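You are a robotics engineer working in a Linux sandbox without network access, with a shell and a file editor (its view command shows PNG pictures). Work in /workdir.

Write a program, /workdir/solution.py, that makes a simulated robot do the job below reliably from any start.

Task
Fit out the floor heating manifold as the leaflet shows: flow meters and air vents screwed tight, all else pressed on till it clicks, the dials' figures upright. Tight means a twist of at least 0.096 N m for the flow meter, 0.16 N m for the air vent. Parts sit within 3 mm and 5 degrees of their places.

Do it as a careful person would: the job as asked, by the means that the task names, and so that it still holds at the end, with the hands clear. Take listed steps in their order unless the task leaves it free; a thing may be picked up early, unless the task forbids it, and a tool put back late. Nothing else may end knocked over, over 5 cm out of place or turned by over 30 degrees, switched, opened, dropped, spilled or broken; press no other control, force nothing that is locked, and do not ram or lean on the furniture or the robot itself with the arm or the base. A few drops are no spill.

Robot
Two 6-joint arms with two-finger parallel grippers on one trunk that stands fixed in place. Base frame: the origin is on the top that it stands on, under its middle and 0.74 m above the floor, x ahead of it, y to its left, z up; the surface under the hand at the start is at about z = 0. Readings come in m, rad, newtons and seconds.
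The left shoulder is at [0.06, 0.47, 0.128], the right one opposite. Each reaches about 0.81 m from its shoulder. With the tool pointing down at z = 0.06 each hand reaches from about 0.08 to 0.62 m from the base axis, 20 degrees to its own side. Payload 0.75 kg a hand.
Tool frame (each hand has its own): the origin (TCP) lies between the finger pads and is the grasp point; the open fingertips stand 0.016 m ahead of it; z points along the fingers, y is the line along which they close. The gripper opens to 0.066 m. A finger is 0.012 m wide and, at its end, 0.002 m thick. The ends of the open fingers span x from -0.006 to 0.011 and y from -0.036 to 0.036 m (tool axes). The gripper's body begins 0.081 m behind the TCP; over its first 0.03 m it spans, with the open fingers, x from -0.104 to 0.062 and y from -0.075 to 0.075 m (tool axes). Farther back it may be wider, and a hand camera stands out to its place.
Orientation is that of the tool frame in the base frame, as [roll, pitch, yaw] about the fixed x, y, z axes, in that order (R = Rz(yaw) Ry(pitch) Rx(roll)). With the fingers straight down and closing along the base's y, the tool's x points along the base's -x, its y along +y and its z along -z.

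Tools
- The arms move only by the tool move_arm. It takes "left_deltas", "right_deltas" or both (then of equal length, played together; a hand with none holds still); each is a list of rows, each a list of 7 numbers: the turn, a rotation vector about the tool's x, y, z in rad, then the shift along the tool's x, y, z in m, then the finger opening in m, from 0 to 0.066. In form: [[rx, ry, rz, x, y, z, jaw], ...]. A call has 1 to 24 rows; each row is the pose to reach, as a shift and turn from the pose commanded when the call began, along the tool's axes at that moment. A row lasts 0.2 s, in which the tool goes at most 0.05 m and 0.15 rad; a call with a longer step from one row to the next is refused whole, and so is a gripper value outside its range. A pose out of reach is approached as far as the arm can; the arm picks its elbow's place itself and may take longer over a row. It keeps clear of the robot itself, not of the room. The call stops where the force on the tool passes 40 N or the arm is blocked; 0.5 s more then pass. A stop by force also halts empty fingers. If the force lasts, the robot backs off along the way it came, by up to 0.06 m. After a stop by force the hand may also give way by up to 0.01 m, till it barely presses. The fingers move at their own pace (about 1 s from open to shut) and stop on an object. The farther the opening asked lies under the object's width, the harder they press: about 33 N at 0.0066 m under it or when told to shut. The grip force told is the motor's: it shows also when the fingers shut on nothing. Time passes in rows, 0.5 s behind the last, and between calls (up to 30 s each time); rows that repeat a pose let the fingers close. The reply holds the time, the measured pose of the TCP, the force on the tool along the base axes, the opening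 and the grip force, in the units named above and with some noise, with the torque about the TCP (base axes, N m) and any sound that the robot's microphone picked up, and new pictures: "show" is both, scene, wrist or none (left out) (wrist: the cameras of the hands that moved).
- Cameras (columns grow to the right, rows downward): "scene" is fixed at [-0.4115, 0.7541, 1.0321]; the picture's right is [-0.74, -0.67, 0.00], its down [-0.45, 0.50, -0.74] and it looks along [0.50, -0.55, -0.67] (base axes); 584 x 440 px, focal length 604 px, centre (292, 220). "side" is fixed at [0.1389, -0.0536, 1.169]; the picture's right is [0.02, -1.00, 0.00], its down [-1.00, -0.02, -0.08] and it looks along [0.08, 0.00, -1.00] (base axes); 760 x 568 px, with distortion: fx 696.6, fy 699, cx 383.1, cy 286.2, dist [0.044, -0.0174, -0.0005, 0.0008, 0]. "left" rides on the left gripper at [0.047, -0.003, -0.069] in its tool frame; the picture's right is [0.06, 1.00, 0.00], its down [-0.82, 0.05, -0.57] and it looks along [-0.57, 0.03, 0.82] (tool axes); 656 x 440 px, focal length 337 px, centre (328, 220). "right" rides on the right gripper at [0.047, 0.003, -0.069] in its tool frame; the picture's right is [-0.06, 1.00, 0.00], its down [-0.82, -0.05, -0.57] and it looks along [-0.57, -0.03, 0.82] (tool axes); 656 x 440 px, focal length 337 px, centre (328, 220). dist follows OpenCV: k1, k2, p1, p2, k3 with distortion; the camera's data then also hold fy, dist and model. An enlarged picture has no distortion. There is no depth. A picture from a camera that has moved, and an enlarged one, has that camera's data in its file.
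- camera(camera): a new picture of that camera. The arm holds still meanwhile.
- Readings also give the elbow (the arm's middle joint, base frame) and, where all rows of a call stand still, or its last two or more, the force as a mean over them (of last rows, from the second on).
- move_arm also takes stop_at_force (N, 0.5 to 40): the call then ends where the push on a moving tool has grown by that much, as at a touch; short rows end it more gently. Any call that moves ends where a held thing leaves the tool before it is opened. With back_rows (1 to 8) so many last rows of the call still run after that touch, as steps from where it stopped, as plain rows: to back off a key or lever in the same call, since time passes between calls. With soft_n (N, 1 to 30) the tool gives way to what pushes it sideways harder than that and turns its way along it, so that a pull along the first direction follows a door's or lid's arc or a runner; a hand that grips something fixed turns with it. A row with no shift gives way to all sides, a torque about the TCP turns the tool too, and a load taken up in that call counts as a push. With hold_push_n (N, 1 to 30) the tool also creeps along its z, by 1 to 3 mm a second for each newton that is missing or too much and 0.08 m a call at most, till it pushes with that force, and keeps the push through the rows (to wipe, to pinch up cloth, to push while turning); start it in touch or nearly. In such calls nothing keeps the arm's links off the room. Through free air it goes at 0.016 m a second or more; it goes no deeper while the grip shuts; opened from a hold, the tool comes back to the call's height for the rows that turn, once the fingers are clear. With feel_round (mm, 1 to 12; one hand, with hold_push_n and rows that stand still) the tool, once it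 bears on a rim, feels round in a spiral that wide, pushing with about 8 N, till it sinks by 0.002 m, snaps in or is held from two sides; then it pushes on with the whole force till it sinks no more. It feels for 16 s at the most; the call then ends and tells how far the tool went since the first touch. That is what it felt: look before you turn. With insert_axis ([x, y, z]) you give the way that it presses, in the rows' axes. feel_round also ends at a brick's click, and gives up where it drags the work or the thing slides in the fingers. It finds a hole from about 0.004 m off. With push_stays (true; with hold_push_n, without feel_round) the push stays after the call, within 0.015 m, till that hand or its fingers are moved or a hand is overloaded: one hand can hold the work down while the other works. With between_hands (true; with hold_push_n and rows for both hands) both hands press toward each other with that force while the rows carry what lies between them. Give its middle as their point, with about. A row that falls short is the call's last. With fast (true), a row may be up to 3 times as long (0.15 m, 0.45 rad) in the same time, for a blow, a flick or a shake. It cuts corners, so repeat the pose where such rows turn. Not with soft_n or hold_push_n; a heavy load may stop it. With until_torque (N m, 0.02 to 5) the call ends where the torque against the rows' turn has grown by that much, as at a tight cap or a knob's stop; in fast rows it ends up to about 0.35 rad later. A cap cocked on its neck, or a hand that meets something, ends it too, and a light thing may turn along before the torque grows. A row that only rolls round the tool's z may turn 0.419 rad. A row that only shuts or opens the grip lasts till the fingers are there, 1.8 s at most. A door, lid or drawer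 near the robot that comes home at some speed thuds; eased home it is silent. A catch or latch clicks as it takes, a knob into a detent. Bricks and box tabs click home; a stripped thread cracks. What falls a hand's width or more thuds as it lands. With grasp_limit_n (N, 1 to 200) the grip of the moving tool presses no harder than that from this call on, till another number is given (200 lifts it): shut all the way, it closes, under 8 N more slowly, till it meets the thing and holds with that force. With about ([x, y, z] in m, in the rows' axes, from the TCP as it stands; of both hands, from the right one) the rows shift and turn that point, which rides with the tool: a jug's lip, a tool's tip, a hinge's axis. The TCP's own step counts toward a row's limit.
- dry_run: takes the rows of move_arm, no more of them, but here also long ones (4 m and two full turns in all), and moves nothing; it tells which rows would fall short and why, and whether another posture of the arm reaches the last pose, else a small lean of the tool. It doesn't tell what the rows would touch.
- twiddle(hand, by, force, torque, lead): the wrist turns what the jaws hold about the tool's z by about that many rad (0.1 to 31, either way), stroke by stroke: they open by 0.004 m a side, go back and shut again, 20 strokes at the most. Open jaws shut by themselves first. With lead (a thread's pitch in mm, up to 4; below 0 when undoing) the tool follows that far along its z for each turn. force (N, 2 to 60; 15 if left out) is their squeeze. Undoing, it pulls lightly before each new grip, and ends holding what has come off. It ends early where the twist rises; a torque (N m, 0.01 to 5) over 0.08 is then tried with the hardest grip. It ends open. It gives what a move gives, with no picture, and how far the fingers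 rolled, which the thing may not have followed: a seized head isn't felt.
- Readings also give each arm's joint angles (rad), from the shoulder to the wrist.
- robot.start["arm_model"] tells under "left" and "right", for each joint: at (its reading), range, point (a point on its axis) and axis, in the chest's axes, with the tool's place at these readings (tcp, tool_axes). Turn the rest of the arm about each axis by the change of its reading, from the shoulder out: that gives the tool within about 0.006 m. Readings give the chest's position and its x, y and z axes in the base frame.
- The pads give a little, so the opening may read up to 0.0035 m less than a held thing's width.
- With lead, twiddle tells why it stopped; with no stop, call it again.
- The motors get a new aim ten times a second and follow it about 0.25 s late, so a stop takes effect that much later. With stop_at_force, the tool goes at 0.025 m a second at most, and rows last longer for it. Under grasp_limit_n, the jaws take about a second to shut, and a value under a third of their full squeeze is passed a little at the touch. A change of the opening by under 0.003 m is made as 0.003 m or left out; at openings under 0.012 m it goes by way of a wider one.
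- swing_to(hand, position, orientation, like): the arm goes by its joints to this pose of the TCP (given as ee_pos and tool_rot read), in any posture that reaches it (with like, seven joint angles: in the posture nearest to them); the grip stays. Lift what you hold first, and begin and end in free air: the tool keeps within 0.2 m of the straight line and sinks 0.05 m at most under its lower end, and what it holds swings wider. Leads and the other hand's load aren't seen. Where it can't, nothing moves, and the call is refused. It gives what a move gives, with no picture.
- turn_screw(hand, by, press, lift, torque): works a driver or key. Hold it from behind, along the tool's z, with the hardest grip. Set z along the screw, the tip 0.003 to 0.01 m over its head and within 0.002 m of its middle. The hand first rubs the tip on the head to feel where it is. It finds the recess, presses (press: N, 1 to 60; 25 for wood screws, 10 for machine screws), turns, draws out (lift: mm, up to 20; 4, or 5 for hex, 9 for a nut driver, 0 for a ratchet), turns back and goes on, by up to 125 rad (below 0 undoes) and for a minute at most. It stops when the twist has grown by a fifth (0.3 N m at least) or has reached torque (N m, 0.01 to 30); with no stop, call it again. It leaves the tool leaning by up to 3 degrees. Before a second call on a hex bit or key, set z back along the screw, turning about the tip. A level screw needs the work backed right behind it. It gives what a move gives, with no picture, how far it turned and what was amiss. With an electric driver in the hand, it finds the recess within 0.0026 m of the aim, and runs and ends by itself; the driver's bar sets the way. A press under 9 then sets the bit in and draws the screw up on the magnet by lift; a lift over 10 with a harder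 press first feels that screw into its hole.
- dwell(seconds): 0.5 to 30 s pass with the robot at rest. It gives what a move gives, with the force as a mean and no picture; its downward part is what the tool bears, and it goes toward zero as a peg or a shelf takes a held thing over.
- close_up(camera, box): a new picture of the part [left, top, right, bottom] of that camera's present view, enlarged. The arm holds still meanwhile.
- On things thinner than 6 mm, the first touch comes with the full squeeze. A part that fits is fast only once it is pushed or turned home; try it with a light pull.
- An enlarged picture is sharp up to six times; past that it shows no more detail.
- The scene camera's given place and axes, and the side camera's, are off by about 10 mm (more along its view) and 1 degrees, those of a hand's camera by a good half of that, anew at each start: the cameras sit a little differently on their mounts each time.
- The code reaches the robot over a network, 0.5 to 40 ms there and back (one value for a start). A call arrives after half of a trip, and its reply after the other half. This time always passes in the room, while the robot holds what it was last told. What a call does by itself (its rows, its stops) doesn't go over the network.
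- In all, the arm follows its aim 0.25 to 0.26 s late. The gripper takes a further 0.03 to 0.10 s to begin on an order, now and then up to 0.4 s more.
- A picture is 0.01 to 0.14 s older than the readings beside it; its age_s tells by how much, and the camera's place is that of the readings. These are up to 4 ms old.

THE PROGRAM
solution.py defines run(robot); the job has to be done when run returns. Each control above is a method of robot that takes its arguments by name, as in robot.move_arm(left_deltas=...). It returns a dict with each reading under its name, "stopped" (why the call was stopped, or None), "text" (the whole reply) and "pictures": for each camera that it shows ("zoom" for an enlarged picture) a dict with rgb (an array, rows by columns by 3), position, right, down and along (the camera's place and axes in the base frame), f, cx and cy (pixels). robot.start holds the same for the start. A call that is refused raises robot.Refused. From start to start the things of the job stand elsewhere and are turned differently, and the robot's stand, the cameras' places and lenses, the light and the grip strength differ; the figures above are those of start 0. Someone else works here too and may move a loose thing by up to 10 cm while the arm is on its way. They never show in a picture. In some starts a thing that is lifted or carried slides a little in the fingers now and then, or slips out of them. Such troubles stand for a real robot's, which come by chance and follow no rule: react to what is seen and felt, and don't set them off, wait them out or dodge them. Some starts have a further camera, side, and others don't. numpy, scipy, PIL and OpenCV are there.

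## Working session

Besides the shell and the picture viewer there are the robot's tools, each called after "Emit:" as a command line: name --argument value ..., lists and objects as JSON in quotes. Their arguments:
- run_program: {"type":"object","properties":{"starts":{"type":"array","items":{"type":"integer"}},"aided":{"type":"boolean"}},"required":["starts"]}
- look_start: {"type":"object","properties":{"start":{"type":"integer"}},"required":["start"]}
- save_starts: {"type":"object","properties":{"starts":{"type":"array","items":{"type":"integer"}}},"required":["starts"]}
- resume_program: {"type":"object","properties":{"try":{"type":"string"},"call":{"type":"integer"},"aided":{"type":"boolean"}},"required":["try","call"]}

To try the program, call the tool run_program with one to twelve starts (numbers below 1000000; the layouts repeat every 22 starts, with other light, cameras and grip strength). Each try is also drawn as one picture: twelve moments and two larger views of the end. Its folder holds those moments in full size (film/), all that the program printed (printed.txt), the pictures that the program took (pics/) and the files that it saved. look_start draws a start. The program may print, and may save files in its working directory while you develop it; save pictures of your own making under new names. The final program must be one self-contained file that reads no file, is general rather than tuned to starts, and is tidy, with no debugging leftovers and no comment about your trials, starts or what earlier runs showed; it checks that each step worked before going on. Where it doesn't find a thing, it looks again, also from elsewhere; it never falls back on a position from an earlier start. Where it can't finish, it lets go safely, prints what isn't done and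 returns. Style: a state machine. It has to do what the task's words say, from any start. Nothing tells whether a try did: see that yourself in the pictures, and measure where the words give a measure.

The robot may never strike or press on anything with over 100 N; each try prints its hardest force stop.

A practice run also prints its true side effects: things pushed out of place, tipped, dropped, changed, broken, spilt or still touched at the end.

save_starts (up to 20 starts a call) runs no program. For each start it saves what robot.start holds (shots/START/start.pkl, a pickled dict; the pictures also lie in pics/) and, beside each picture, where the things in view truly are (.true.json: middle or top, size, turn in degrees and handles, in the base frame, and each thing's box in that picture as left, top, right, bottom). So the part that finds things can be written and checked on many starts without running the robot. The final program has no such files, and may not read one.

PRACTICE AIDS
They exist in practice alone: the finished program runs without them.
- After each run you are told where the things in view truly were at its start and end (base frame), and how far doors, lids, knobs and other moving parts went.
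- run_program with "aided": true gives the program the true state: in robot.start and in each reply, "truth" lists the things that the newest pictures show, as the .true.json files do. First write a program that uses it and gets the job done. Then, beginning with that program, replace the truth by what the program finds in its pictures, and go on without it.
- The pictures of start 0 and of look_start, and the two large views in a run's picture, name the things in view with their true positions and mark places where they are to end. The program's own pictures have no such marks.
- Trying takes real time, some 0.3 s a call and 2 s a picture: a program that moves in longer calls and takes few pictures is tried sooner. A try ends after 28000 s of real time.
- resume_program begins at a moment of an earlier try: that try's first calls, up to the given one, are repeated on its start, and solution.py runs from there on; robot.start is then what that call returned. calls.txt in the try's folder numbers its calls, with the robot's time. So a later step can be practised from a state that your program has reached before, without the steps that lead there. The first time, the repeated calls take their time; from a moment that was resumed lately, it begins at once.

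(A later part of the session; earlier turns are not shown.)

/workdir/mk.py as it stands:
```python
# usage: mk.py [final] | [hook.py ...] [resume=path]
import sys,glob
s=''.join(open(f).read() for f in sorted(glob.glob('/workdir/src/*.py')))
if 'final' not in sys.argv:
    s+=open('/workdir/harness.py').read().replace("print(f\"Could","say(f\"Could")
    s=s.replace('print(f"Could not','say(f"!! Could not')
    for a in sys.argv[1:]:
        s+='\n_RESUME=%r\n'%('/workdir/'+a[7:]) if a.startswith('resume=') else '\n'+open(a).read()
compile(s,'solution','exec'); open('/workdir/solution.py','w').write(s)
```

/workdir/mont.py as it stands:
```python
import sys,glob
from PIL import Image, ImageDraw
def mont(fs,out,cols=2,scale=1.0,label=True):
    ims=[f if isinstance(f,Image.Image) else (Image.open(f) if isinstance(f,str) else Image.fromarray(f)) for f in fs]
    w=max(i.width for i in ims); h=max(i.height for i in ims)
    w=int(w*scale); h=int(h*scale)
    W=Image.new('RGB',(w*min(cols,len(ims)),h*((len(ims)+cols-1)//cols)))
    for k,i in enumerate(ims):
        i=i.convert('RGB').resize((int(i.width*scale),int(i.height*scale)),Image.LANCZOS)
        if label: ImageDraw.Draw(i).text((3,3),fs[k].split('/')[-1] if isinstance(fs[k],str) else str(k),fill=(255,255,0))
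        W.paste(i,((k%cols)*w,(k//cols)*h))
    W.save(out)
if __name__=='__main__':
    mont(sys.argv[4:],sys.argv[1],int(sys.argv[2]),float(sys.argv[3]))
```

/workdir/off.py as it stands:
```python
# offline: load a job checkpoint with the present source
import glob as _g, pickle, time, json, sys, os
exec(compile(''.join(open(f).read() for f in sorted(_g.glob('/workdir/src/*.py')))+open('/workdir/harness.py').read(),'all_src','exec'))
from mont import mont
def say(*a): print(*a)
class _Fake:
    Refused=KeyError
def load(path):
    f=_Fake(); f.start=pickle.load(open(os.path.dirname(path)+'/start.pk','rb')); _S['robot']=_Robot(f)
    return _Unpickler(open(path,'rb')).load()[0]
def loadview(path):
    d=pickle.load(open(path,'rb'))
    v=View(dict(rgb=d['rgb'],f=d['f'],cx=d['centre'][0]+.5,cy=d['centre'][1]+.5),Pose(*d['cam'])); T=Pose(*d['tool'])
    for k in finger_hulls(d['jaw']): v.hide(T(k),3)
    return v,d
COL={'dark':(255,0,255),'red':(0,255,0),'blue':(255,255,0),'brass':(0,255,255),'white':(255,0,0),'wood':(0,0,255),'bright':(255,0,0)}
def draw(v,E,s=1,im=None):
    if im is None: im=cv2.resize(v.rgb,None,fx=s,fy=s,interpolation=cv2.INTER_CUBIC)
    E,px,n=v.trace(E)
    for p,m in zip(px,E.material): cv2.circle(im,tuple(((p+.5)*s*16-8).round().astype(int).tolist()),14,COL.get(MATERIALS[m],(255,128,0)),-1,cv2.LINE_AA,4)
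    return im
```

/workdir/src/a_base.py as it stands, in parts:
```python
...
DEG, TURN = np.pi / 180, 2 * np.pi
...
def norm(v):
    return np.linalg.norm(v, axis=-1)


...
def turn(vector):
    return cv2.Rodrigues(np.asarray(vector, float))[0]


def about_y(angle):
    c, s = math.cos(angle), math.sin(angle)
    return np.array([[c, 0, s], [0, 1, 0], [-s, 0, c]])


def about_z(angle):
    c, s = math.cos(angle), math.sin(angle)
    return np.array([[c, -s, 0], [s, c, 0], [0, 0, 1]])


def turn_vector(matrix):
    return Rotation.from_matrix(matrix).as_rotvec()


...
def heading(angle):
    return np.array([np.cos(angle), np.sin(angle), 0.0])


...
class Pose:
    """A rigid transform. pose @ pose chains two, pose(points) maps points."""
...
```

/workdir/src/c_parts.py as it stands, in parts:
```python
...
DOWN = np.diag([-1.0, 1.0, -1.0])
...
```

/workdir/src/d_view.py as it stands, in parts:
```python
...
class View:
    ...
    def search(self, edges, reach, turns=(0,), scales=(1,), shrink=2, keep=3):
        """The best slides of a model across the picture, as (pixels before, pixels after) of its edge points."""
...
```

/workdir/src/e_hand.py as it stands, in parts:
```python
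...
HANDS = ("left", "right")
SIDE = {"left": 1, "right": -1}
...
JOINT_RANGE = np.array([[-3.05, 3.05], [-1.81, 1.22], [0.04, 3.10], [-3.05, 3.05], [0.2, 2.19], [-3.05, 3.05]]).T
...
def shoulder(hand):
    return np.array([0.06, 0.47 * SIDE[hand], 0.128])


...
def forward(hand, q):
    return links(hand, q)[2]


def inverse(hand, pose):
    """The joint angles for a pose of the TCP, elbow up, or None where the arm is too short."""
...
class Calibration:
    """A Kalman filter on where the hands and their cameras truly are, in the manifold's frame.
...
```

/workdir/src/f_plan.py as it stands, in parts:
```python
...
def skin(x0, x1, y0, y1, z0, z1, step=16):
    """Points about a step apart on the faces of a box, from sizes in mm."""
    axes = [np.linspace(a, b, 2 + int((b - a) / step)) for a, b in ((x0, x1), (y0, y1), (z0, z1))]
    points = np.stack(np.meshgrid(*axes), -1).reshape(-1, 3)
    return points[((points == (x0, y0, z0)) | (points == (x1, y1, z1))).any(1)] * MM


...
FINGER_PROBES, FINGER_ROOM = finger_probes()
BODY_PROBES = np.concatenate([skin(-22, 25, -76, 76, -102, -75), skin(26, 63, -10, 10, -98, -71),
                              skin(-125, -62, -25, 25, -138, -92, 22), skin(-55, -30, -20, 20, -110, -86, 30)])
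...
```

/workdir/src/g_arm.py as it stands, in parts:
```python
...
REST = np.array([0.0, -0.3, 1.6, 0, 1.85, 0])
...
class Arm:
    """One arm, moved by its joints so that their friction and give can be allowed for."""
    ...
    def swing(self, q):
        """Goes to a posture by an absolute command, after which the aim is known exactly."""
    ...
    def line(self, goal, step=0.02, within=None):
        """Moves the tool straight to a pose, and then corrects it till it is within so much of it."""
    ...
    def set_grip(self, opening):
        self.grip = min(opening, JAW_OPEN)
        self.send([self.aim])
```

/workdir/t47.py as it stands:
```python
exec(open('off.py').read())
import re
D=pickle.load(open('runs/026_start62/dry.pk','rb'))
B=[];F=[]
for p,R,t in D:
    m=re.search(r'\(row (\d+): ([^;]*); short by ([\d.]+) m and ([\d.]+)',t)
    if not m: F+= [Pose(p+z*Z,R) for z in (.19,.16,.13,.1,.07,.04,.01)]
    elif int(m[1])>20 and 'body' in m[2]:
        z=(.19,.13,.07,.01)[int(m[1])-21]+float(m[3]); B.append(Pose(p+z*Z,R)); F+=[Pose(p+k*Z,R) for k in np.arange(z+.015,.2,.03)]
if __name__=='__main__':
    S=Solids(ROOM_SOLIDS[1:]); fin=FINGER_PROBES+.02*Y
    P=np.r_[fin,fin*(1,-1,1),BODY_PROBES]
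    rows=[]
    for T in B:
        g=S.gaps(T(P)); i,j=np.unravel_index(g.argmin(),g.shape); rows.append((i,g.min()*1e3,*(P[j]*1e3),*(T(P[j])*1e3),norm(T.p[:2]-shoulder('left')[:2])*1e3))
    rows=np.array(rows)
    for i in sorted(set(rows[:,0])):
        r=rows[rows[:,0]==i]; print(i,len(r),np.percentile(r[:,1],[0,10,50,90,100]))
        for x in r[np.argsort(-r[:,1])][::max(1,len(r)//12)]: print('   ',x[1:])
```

```bash
cd /workdir; cat > t48.py <<'E'
exec(open('t47.py').read().split("if __name__")[0])
own=lambda T:norm(T.p[:2]-shoulder('left')[:2])<.27
fin=FINGER_PROBES+.02*Y
groups={'finger':np.r_[fin,fin*(1,-1,1)],'rail':skin(-22,25,-76,76,-102,-75),'cam':skin(26,63,-10,10,-98,-71),'motor':skin(-125,-62,-25,25,-138,-92,22)}
ims=[]
for n,P in groups.items():
    im=np.full((500,450,3),255,np.uint8)
    for k in range(0,250,50): cv2.line(im,(k*2,0),(k*2,499),(200,200,200)); cv2.line(im,(0,499-k*2),(449,499-k*2),(200,200,200))
    for T in F+B:
        if own(T):
            p=(T(P)-shoulder('left')*(1,1,0))*1e3; u=(norm(p[:,:2])*2).astype(int); v=(499-p[:,2]*2).astype(int); k=(u<450)&(v>=0)&(v<500); im[v[k],u[k]]=(0,140,0)
    cv2.putText(im,n,(10,20),0,.7,(0,0,0),2); ims.append(im)
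cv2.imwrite('v/a.png',np.hstack(ims))
for p,R,t in D:
    if 'joint 6 at' in t and np.random.rand()<.1: print(inverse('left',Pose(p+.25*Z,R))/DEG,t[:150])
E
python3 t48.py
```

```text
[-96.   31.1  40.3   0.  108.6  87.8] left hand would fall short: row 20, 21, 22, 23, 24 (row 20: joint 6 at its end (1 is at the shoulder); short by 0.013 m and 1.676 rad; no clear postur
[-103.1  -35.2  117.1    0.    98.1  101.2] left hand would fall short: row 18, 19, 20, 21, 22, 23, 24 (row 18: joint 6 at its end (1 is at the shoulder); short by 0.007 m and 1.588 rad; no clea
[-128.7  -31.   125.7   45.2   83.7   89.7] left hand would fall short: row 17, 18, 19, 20, 21, 22, 23, 24 (row 17: joint 6 at its end (1 is at the shoulder); short by 0.006 m and 1.414 rad; ano
[-107.2  -38.7  119.     0.    99.7  147.9] left hand would fall short: row 15, 16, 17, 18, 19, 20, 21, 22, 23, 24 (row 15: joint 6 at its end (1 is at the shoulder); short by 0.004 m and 1.257 
[-93.4   9.4  73.8   0.   96.8 117. ] left hand would fall short: row 18, 19, 20, 21, 22, 23, 24 (row 18: joint 6 at its end (1 is at the shoulder); short by 0.01 m and 1.361 rad; no clear
[-111.3   10.    84.1   45.    79.9   94.2] left hand would fall short: row 18, 19, 20, 21, 22, 23, 24 (row 18: joint 6 at its end (1 is at the shoulder); short by 0.011 m and 1.449 rad; no clea
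[-90.3 -14.4 102.6  -3.9 106.3 164.8] left hand would fall short: row 15, 16, 17, 18, 19, 20, 21, 22, 23, 24 (row 15: joint 6 at its end (1 is at the shoulder); short by 0.006 m and 1.082 
```

View /workdir/v/a.png

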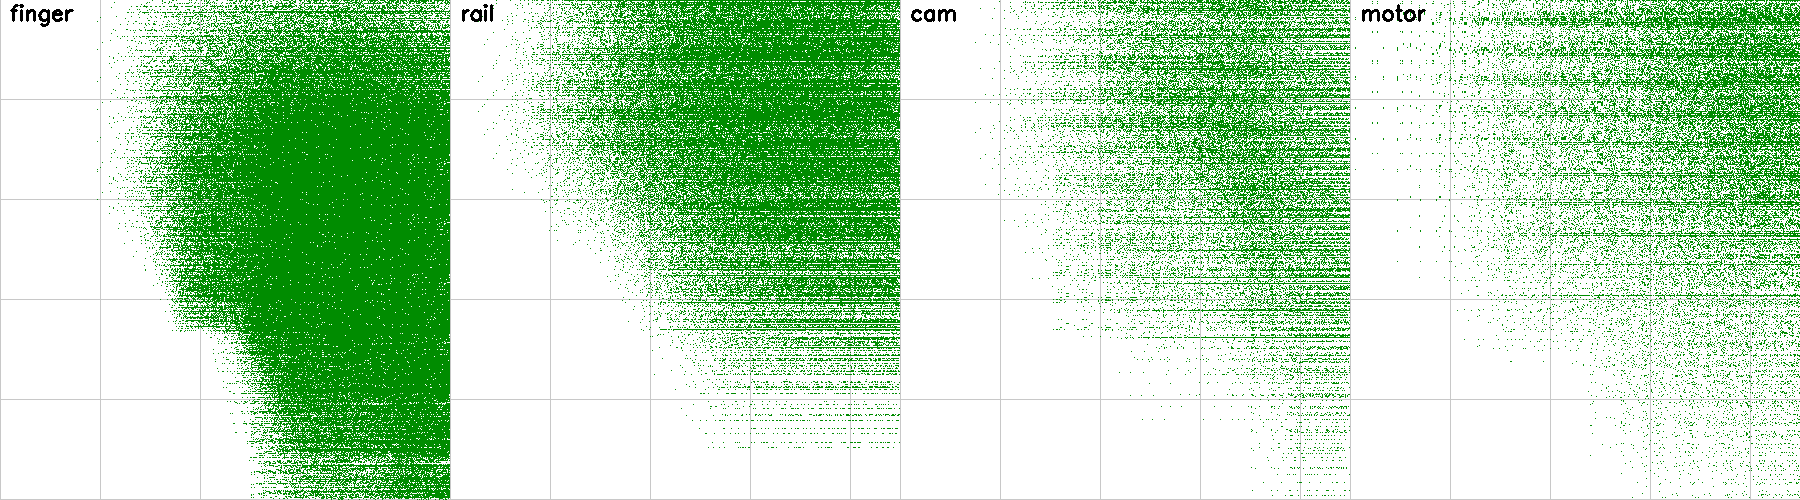

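```bash
cd /workdir; cat > t48.py <<'E'
exec(open('t47.py').read().split("if __name__")[0])
own=lambda T:norm(T.p[:2]-shoulder('left')[:2])<.27
ims=[]
for jaw in (.04,.066):
  fin=FINGER_PROBES+jaw/2*Y; P=np.r_[fin,fin*(1,-1,1)]
  for z0,z1 in ((0,40),(40,75)):
    im=np.full((800,420,3),255,np.uint8)
    for r in (100,125,150): cv2.circle(im,(60,400),r*2,(200,200,200))
    for L,c in ((F,(0,140,0)),(B,(0,0,255))):
      for T in L:
        if own(T):
            p=(T(P)-shoulder('left')*(1,1,0))*1e3; p=p[(p[:,2]>z0)&(p[:,2]<z1)]
            if L is B and len(p):
                p=p[[norm(p[:,:2]).argmin()]]; cv2.circle(im,(int(60+2*p[0,0]),int(400-2*p[0,1])),3,c,-1); continue
            u=(60+p[:,0]*2).astype(int); v=(400-p[:,1]*2).astype(int); k=(u<420)&(u>=0)&(v>=0)&(v<800); im[v[k],u[k]]=c
    cv2.putText(im,'%g z%d'%(jaw,z0),(10,20),0,.7,(0,0,0),2); ims.append(im)
cv2.imwrite('v/a.png',np.hstack(ims))
E
python3 t48.py
```

```text
(no output)
```

View /workdir/v/a.png

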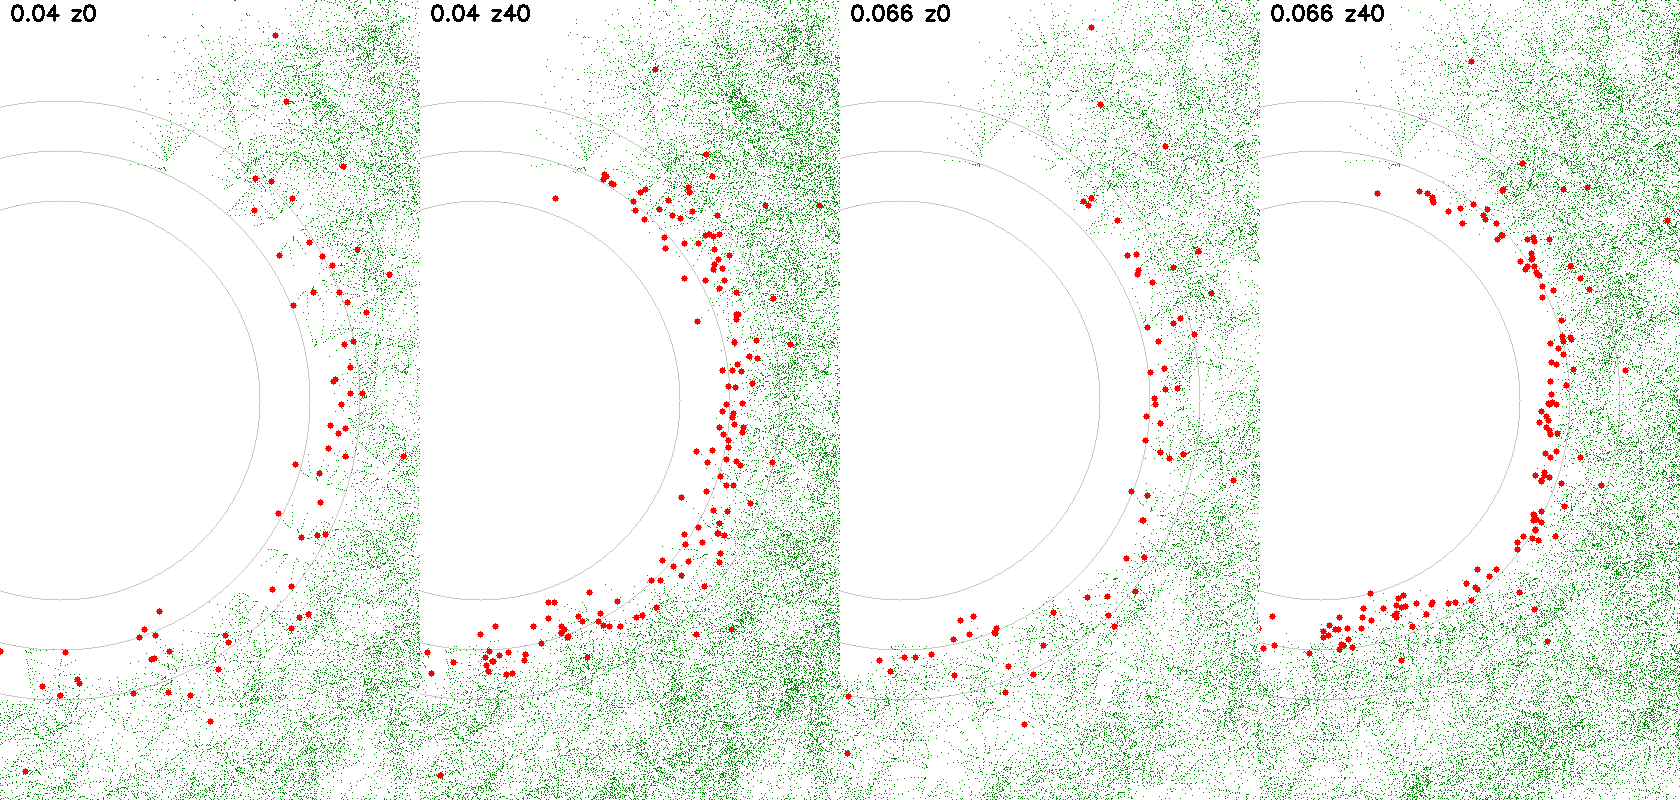

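```bash
cd /workdir; cat > h_x.py <<'E'
def run(robot):
    rng=np.random.default_rng(2); cal=Calibration(robot.start); arms=[Arm(robot,h,cal) for h in HANDS]
    for a in arms: a.swing(REST)
    out=[]
    for a in arms:
      for az0 in (-75,-25,25):
        a.swing(REST+np.eye(6)[0]*az0*DEG*SIDE[a.hand])
        for jaw in (.066,.024):
            a.set_grip(jaw); r2=np.random.default_rng(az0+100+SIDE[a.hand]); n=0
            while n<110:
                az=(az0+r2.uniform(-25,25))*DEG*SIDE[a.hand]; z=r2.uniform(.012,.04); c=shoulder(a.hand)*(1,1,0)
                R=turn(np.cross(heading(az),Z)*-r2.choice([0,0,15,30,45])*DEG)@about_z(r2.uniform(0,TURN))@DOWN@about_y(r2.choice([0,0,0,15,-15,30,-30])*DEG)
                if R[2,2]>-.5: continue
                poses=[Pose(c+r*heading(az)+z*Z,R) for r in (.26,.21,.17,.13,.09)]
                qs=[inverse(a.hand,t) for t in poses]
                if any(q is None or (q<JOINT_RANGE[0]+.05).any() or (q>JOINT_RANGE[1]-.05).any() for q in qs[:4]): continue
                if np.abs(qs[0]-qs[3]).max()>1.2: continue
                way=[forward(a.hand,q) for q in np.linspace(a.aim,qs[0],13)[1:]]+poses[1:]
                s=forward(a.hand,a.aim).inv
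                rows=np.array([[*turn_vector((s@w).R),*(s@w).p,jaw] for w in way])
                if norm(np.diff(rows[:,:3],axis=0)).max()>2: continue
                try: t=robot.dry_run(**{a.hand+'_deltas':rows.tolist()})['text']
                except robot.Refused as e: t='REF '+str(e)
                out.append((a.hand,jaw,az,z,R,t)); n+=1
      a.swing(REST)
    _pk.dump(out,open('dry.pk','wb'))
E
python3 mk.py h_x.py
```

```text
(no output)
```

Emit:
run_program --starts '[62]' --aided true

```text
start 62: the program ran to its end; ended at 41 s after 1342 calls; force stops 0; side effects: none; picture: runs/027_start62/film.png
truly, at the start (base frame, m): flow meter middle [0.088, 0.029, 0.011], turned -123.0 degrees; locking collar middle [0.454, -0.599, 0.008], turned -166.0 degrees; adapter ring middle [0.264, -0.447, 0.006], turned 134.0 degrees; valve actuator middle [0.427, -0.335, 0.026], turned 49.0 degrees; flow meter middle [0.461, -0.065, 0.011], turned 17.0 degrees; locking collar middle [0.417, -0.449, 0.008], turned -37.0 degrees; adapter ring middle [0.182, -0.442, 0.006], turned -113.0 degrees; valve actuator middle [0.329, -0.594, 0.026], turned 176.0 degrees; flow meter middle [0.118, 0.129, 0.011], turned -70.0 degrees; locking collar middle [0.292, -0.373, 0.008], turned -90.0 degrees; adapter ring middle [0.038, -0.2, 0.006], turned 35.0 degrees; valve actuator middle [0.516, -0.441, 0.026], turned -43.0 degrees; flow meter middle [0.193, 0.096, 0.011], turned 110.0 degrees; locking collar middle [0.441, -0.154, 0.008], turned -176.0 degrees; adapter ring middle [0.334, -0.466, 0.006], turned 180.0 degrees; valve actuator middle [0.429, -0.218, 0.026], turned 135.0 degrees
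truly, at the end (base frame, m): flow meter middle [0.088, 0.029, 0.011], turned -123.0 degrees; locking collar middle [0.454, -0.599, 0.008], turned -166.0 degrees; adapter ring middle [0.264, -0.447, 0.006], turned 134.0 degrees; valve actuator middle [0.427, -0.335, 0.026], turned 49.0 degrees; flow meter middle [0.461, -0.065, 0.011], turned 17.0 degrees; locking collar middle [0.417, -0.449, 0.008], turned -37.0 degrees; adapter ring middle [0.182, -0.442, 0.006], turned -113.0 degrees; valve actuator middle [0.329, -0.594, 0.026], turned 176.0 degrees; flow meter middle [0.118, 0.129, 0.011], turned -70.0 degrees; locking collar middle [0.292, -0.373, 0.008], turned -90.0 degrees; adapter ring middle [0.038, -0.2, 0.006], turned 35.0 degrees; valve actuator middle [0.516, -0.441, 0.026], turned -43.0 degrees; flow meter middle [0.193, 0.096, 0.011], turned 110.0 degrees; locking collar middle [0.441, -0.154, 0.008], turned -176.0 degrees; adapter ring middle [0.334, -0.466, 0.006], turned 180.0 degrees; valve actuator middle [0.429, -0.218, 0.026], turned 135.0 degrees
```

```bash
cd /workdir; cat > t52.py <<'E'
exec(open('off.py').read())
import re,collections
D=pickle.load(open('runs/027_start62/dry.pk','rb')); c=collections.Counter(); S=[]
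for h,jaw,az,z,R,t in D:
    m=re.search(r'\(row (\d+): ([^;]*); short by ([\d.]+) m and ([\d.]+)',t); c[(int(m[1])>12,m[2]) if m else t[:30]]+=1
    if m and int(m[1])>12 and 'body' in m[2]:
        r=(.21,.17,.13,.09)[int(m[1])-13]+float(m[3]); S.append((h,jaw,az,r,Pose(shoulder(h)*(1,1,0)+r*heading(az)+z*Z,R)))
if __name__=='__main__':
    print(c)
    A={(h,az):r for h,j,az,r,T in S if j>.05}; d=np.array([A[h,az]-r for h,j,az,r,T in S if j<.05 and (h,az) in A])*1e3; print('open minus narrow',np.percentile(d,[0,10,50,90,100]))
    print(np.percentile([s[3]*1e3 for s in S],[0,1,5,25,50,75,100]))
E
python3 t52.py
```

```text
Counter({(True, "the arm would meet the robot's body"): 1316, (False, "the arm would meet the robot's body"): 4})
open minus narrow [-10.   0.  11.  20.  22.]
[109.  116.1 123.  134.  146.5 162.  249. ]
```

```bash
cd /workdir; cat > t53.py <<'E'
exec(open('t52.py').read().split("if __name__")[0])
from scipy.optimize import minimize
def pts(h,jaw,T):
    fin=FINGER_PROBES+jaw/2*Y; return (T(np.r_[fin,fin*(1,-1,1),BODY_PROBES])-shoulder(h)*(1,1,0))*(1,SIDE[h],1)*1e3
P=np.array([pts(h,j,T) for h,j,az,r,T in S]); nf=2*len(FINGER_PROBES)
def cyl(p,r,z,cx=0):
    a=np.hypot(p[...,0]-cx,p[...,1])-r; b=p[...,2]-z
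    return np.hypot(np.maximum(a,0),np.maximum(b,0))+np.minimum(np.maximum(a,b),0)
def G(x):
    g=np.minimum(cyl(P,x[0],x[1]),cyl(P,x[2],190))
    g[:,:nf]-=x[3]+x[4]*(16-np.tile(FINGER_PROBES[:,2],2)*1e3)/80; g[:,nf:]-=x[5]
    return g
r=minimize(lambda x:np.abs(G(x).min(1)).mean(),[105,72,55,12,5,12],method='Nelder-Mead',options=dict(maxfev=300)); x=r.x; g=G(x)
print(x,np.percentile(g.min(1),[0,1,5,25,50,75,95,99,100]))
j=g.argmin(1); near=P[np.arange(len(P)),j]; e=g.min(1)
allp=np.r_[FINGER_PROBES,FINGER_PROBES,BODY_PROBES]*1e3
im=np.full((800,1500,3),255,np.uint8)
for p,k,ee in zip(near,j,e):
    c=(0,0,255) if k<nf else (255,0,0)
    cv2.circle(im,(int(60+2.5*p[0]),int(400-2.5*p[1])),2,c,-1); cv2.circle(im,(int(400+3*norm(p[:2])),int(790-4*p[2])),2,c,-1)
    cv2.circle(im,(int(1250+2*np.arctan2(p[1],p[0])/DEG),int(400-8*ee)),2,c,-1)
cv2.imwrite('v/a.png',im)
E
python3 t53.py
```

```text
[97.  74.1 -2.1 13.8  6.3 14.8] [-20.5 -14.3 -11.2  -4.5  -0.1   3.    6.8   9.2   9.9]
```

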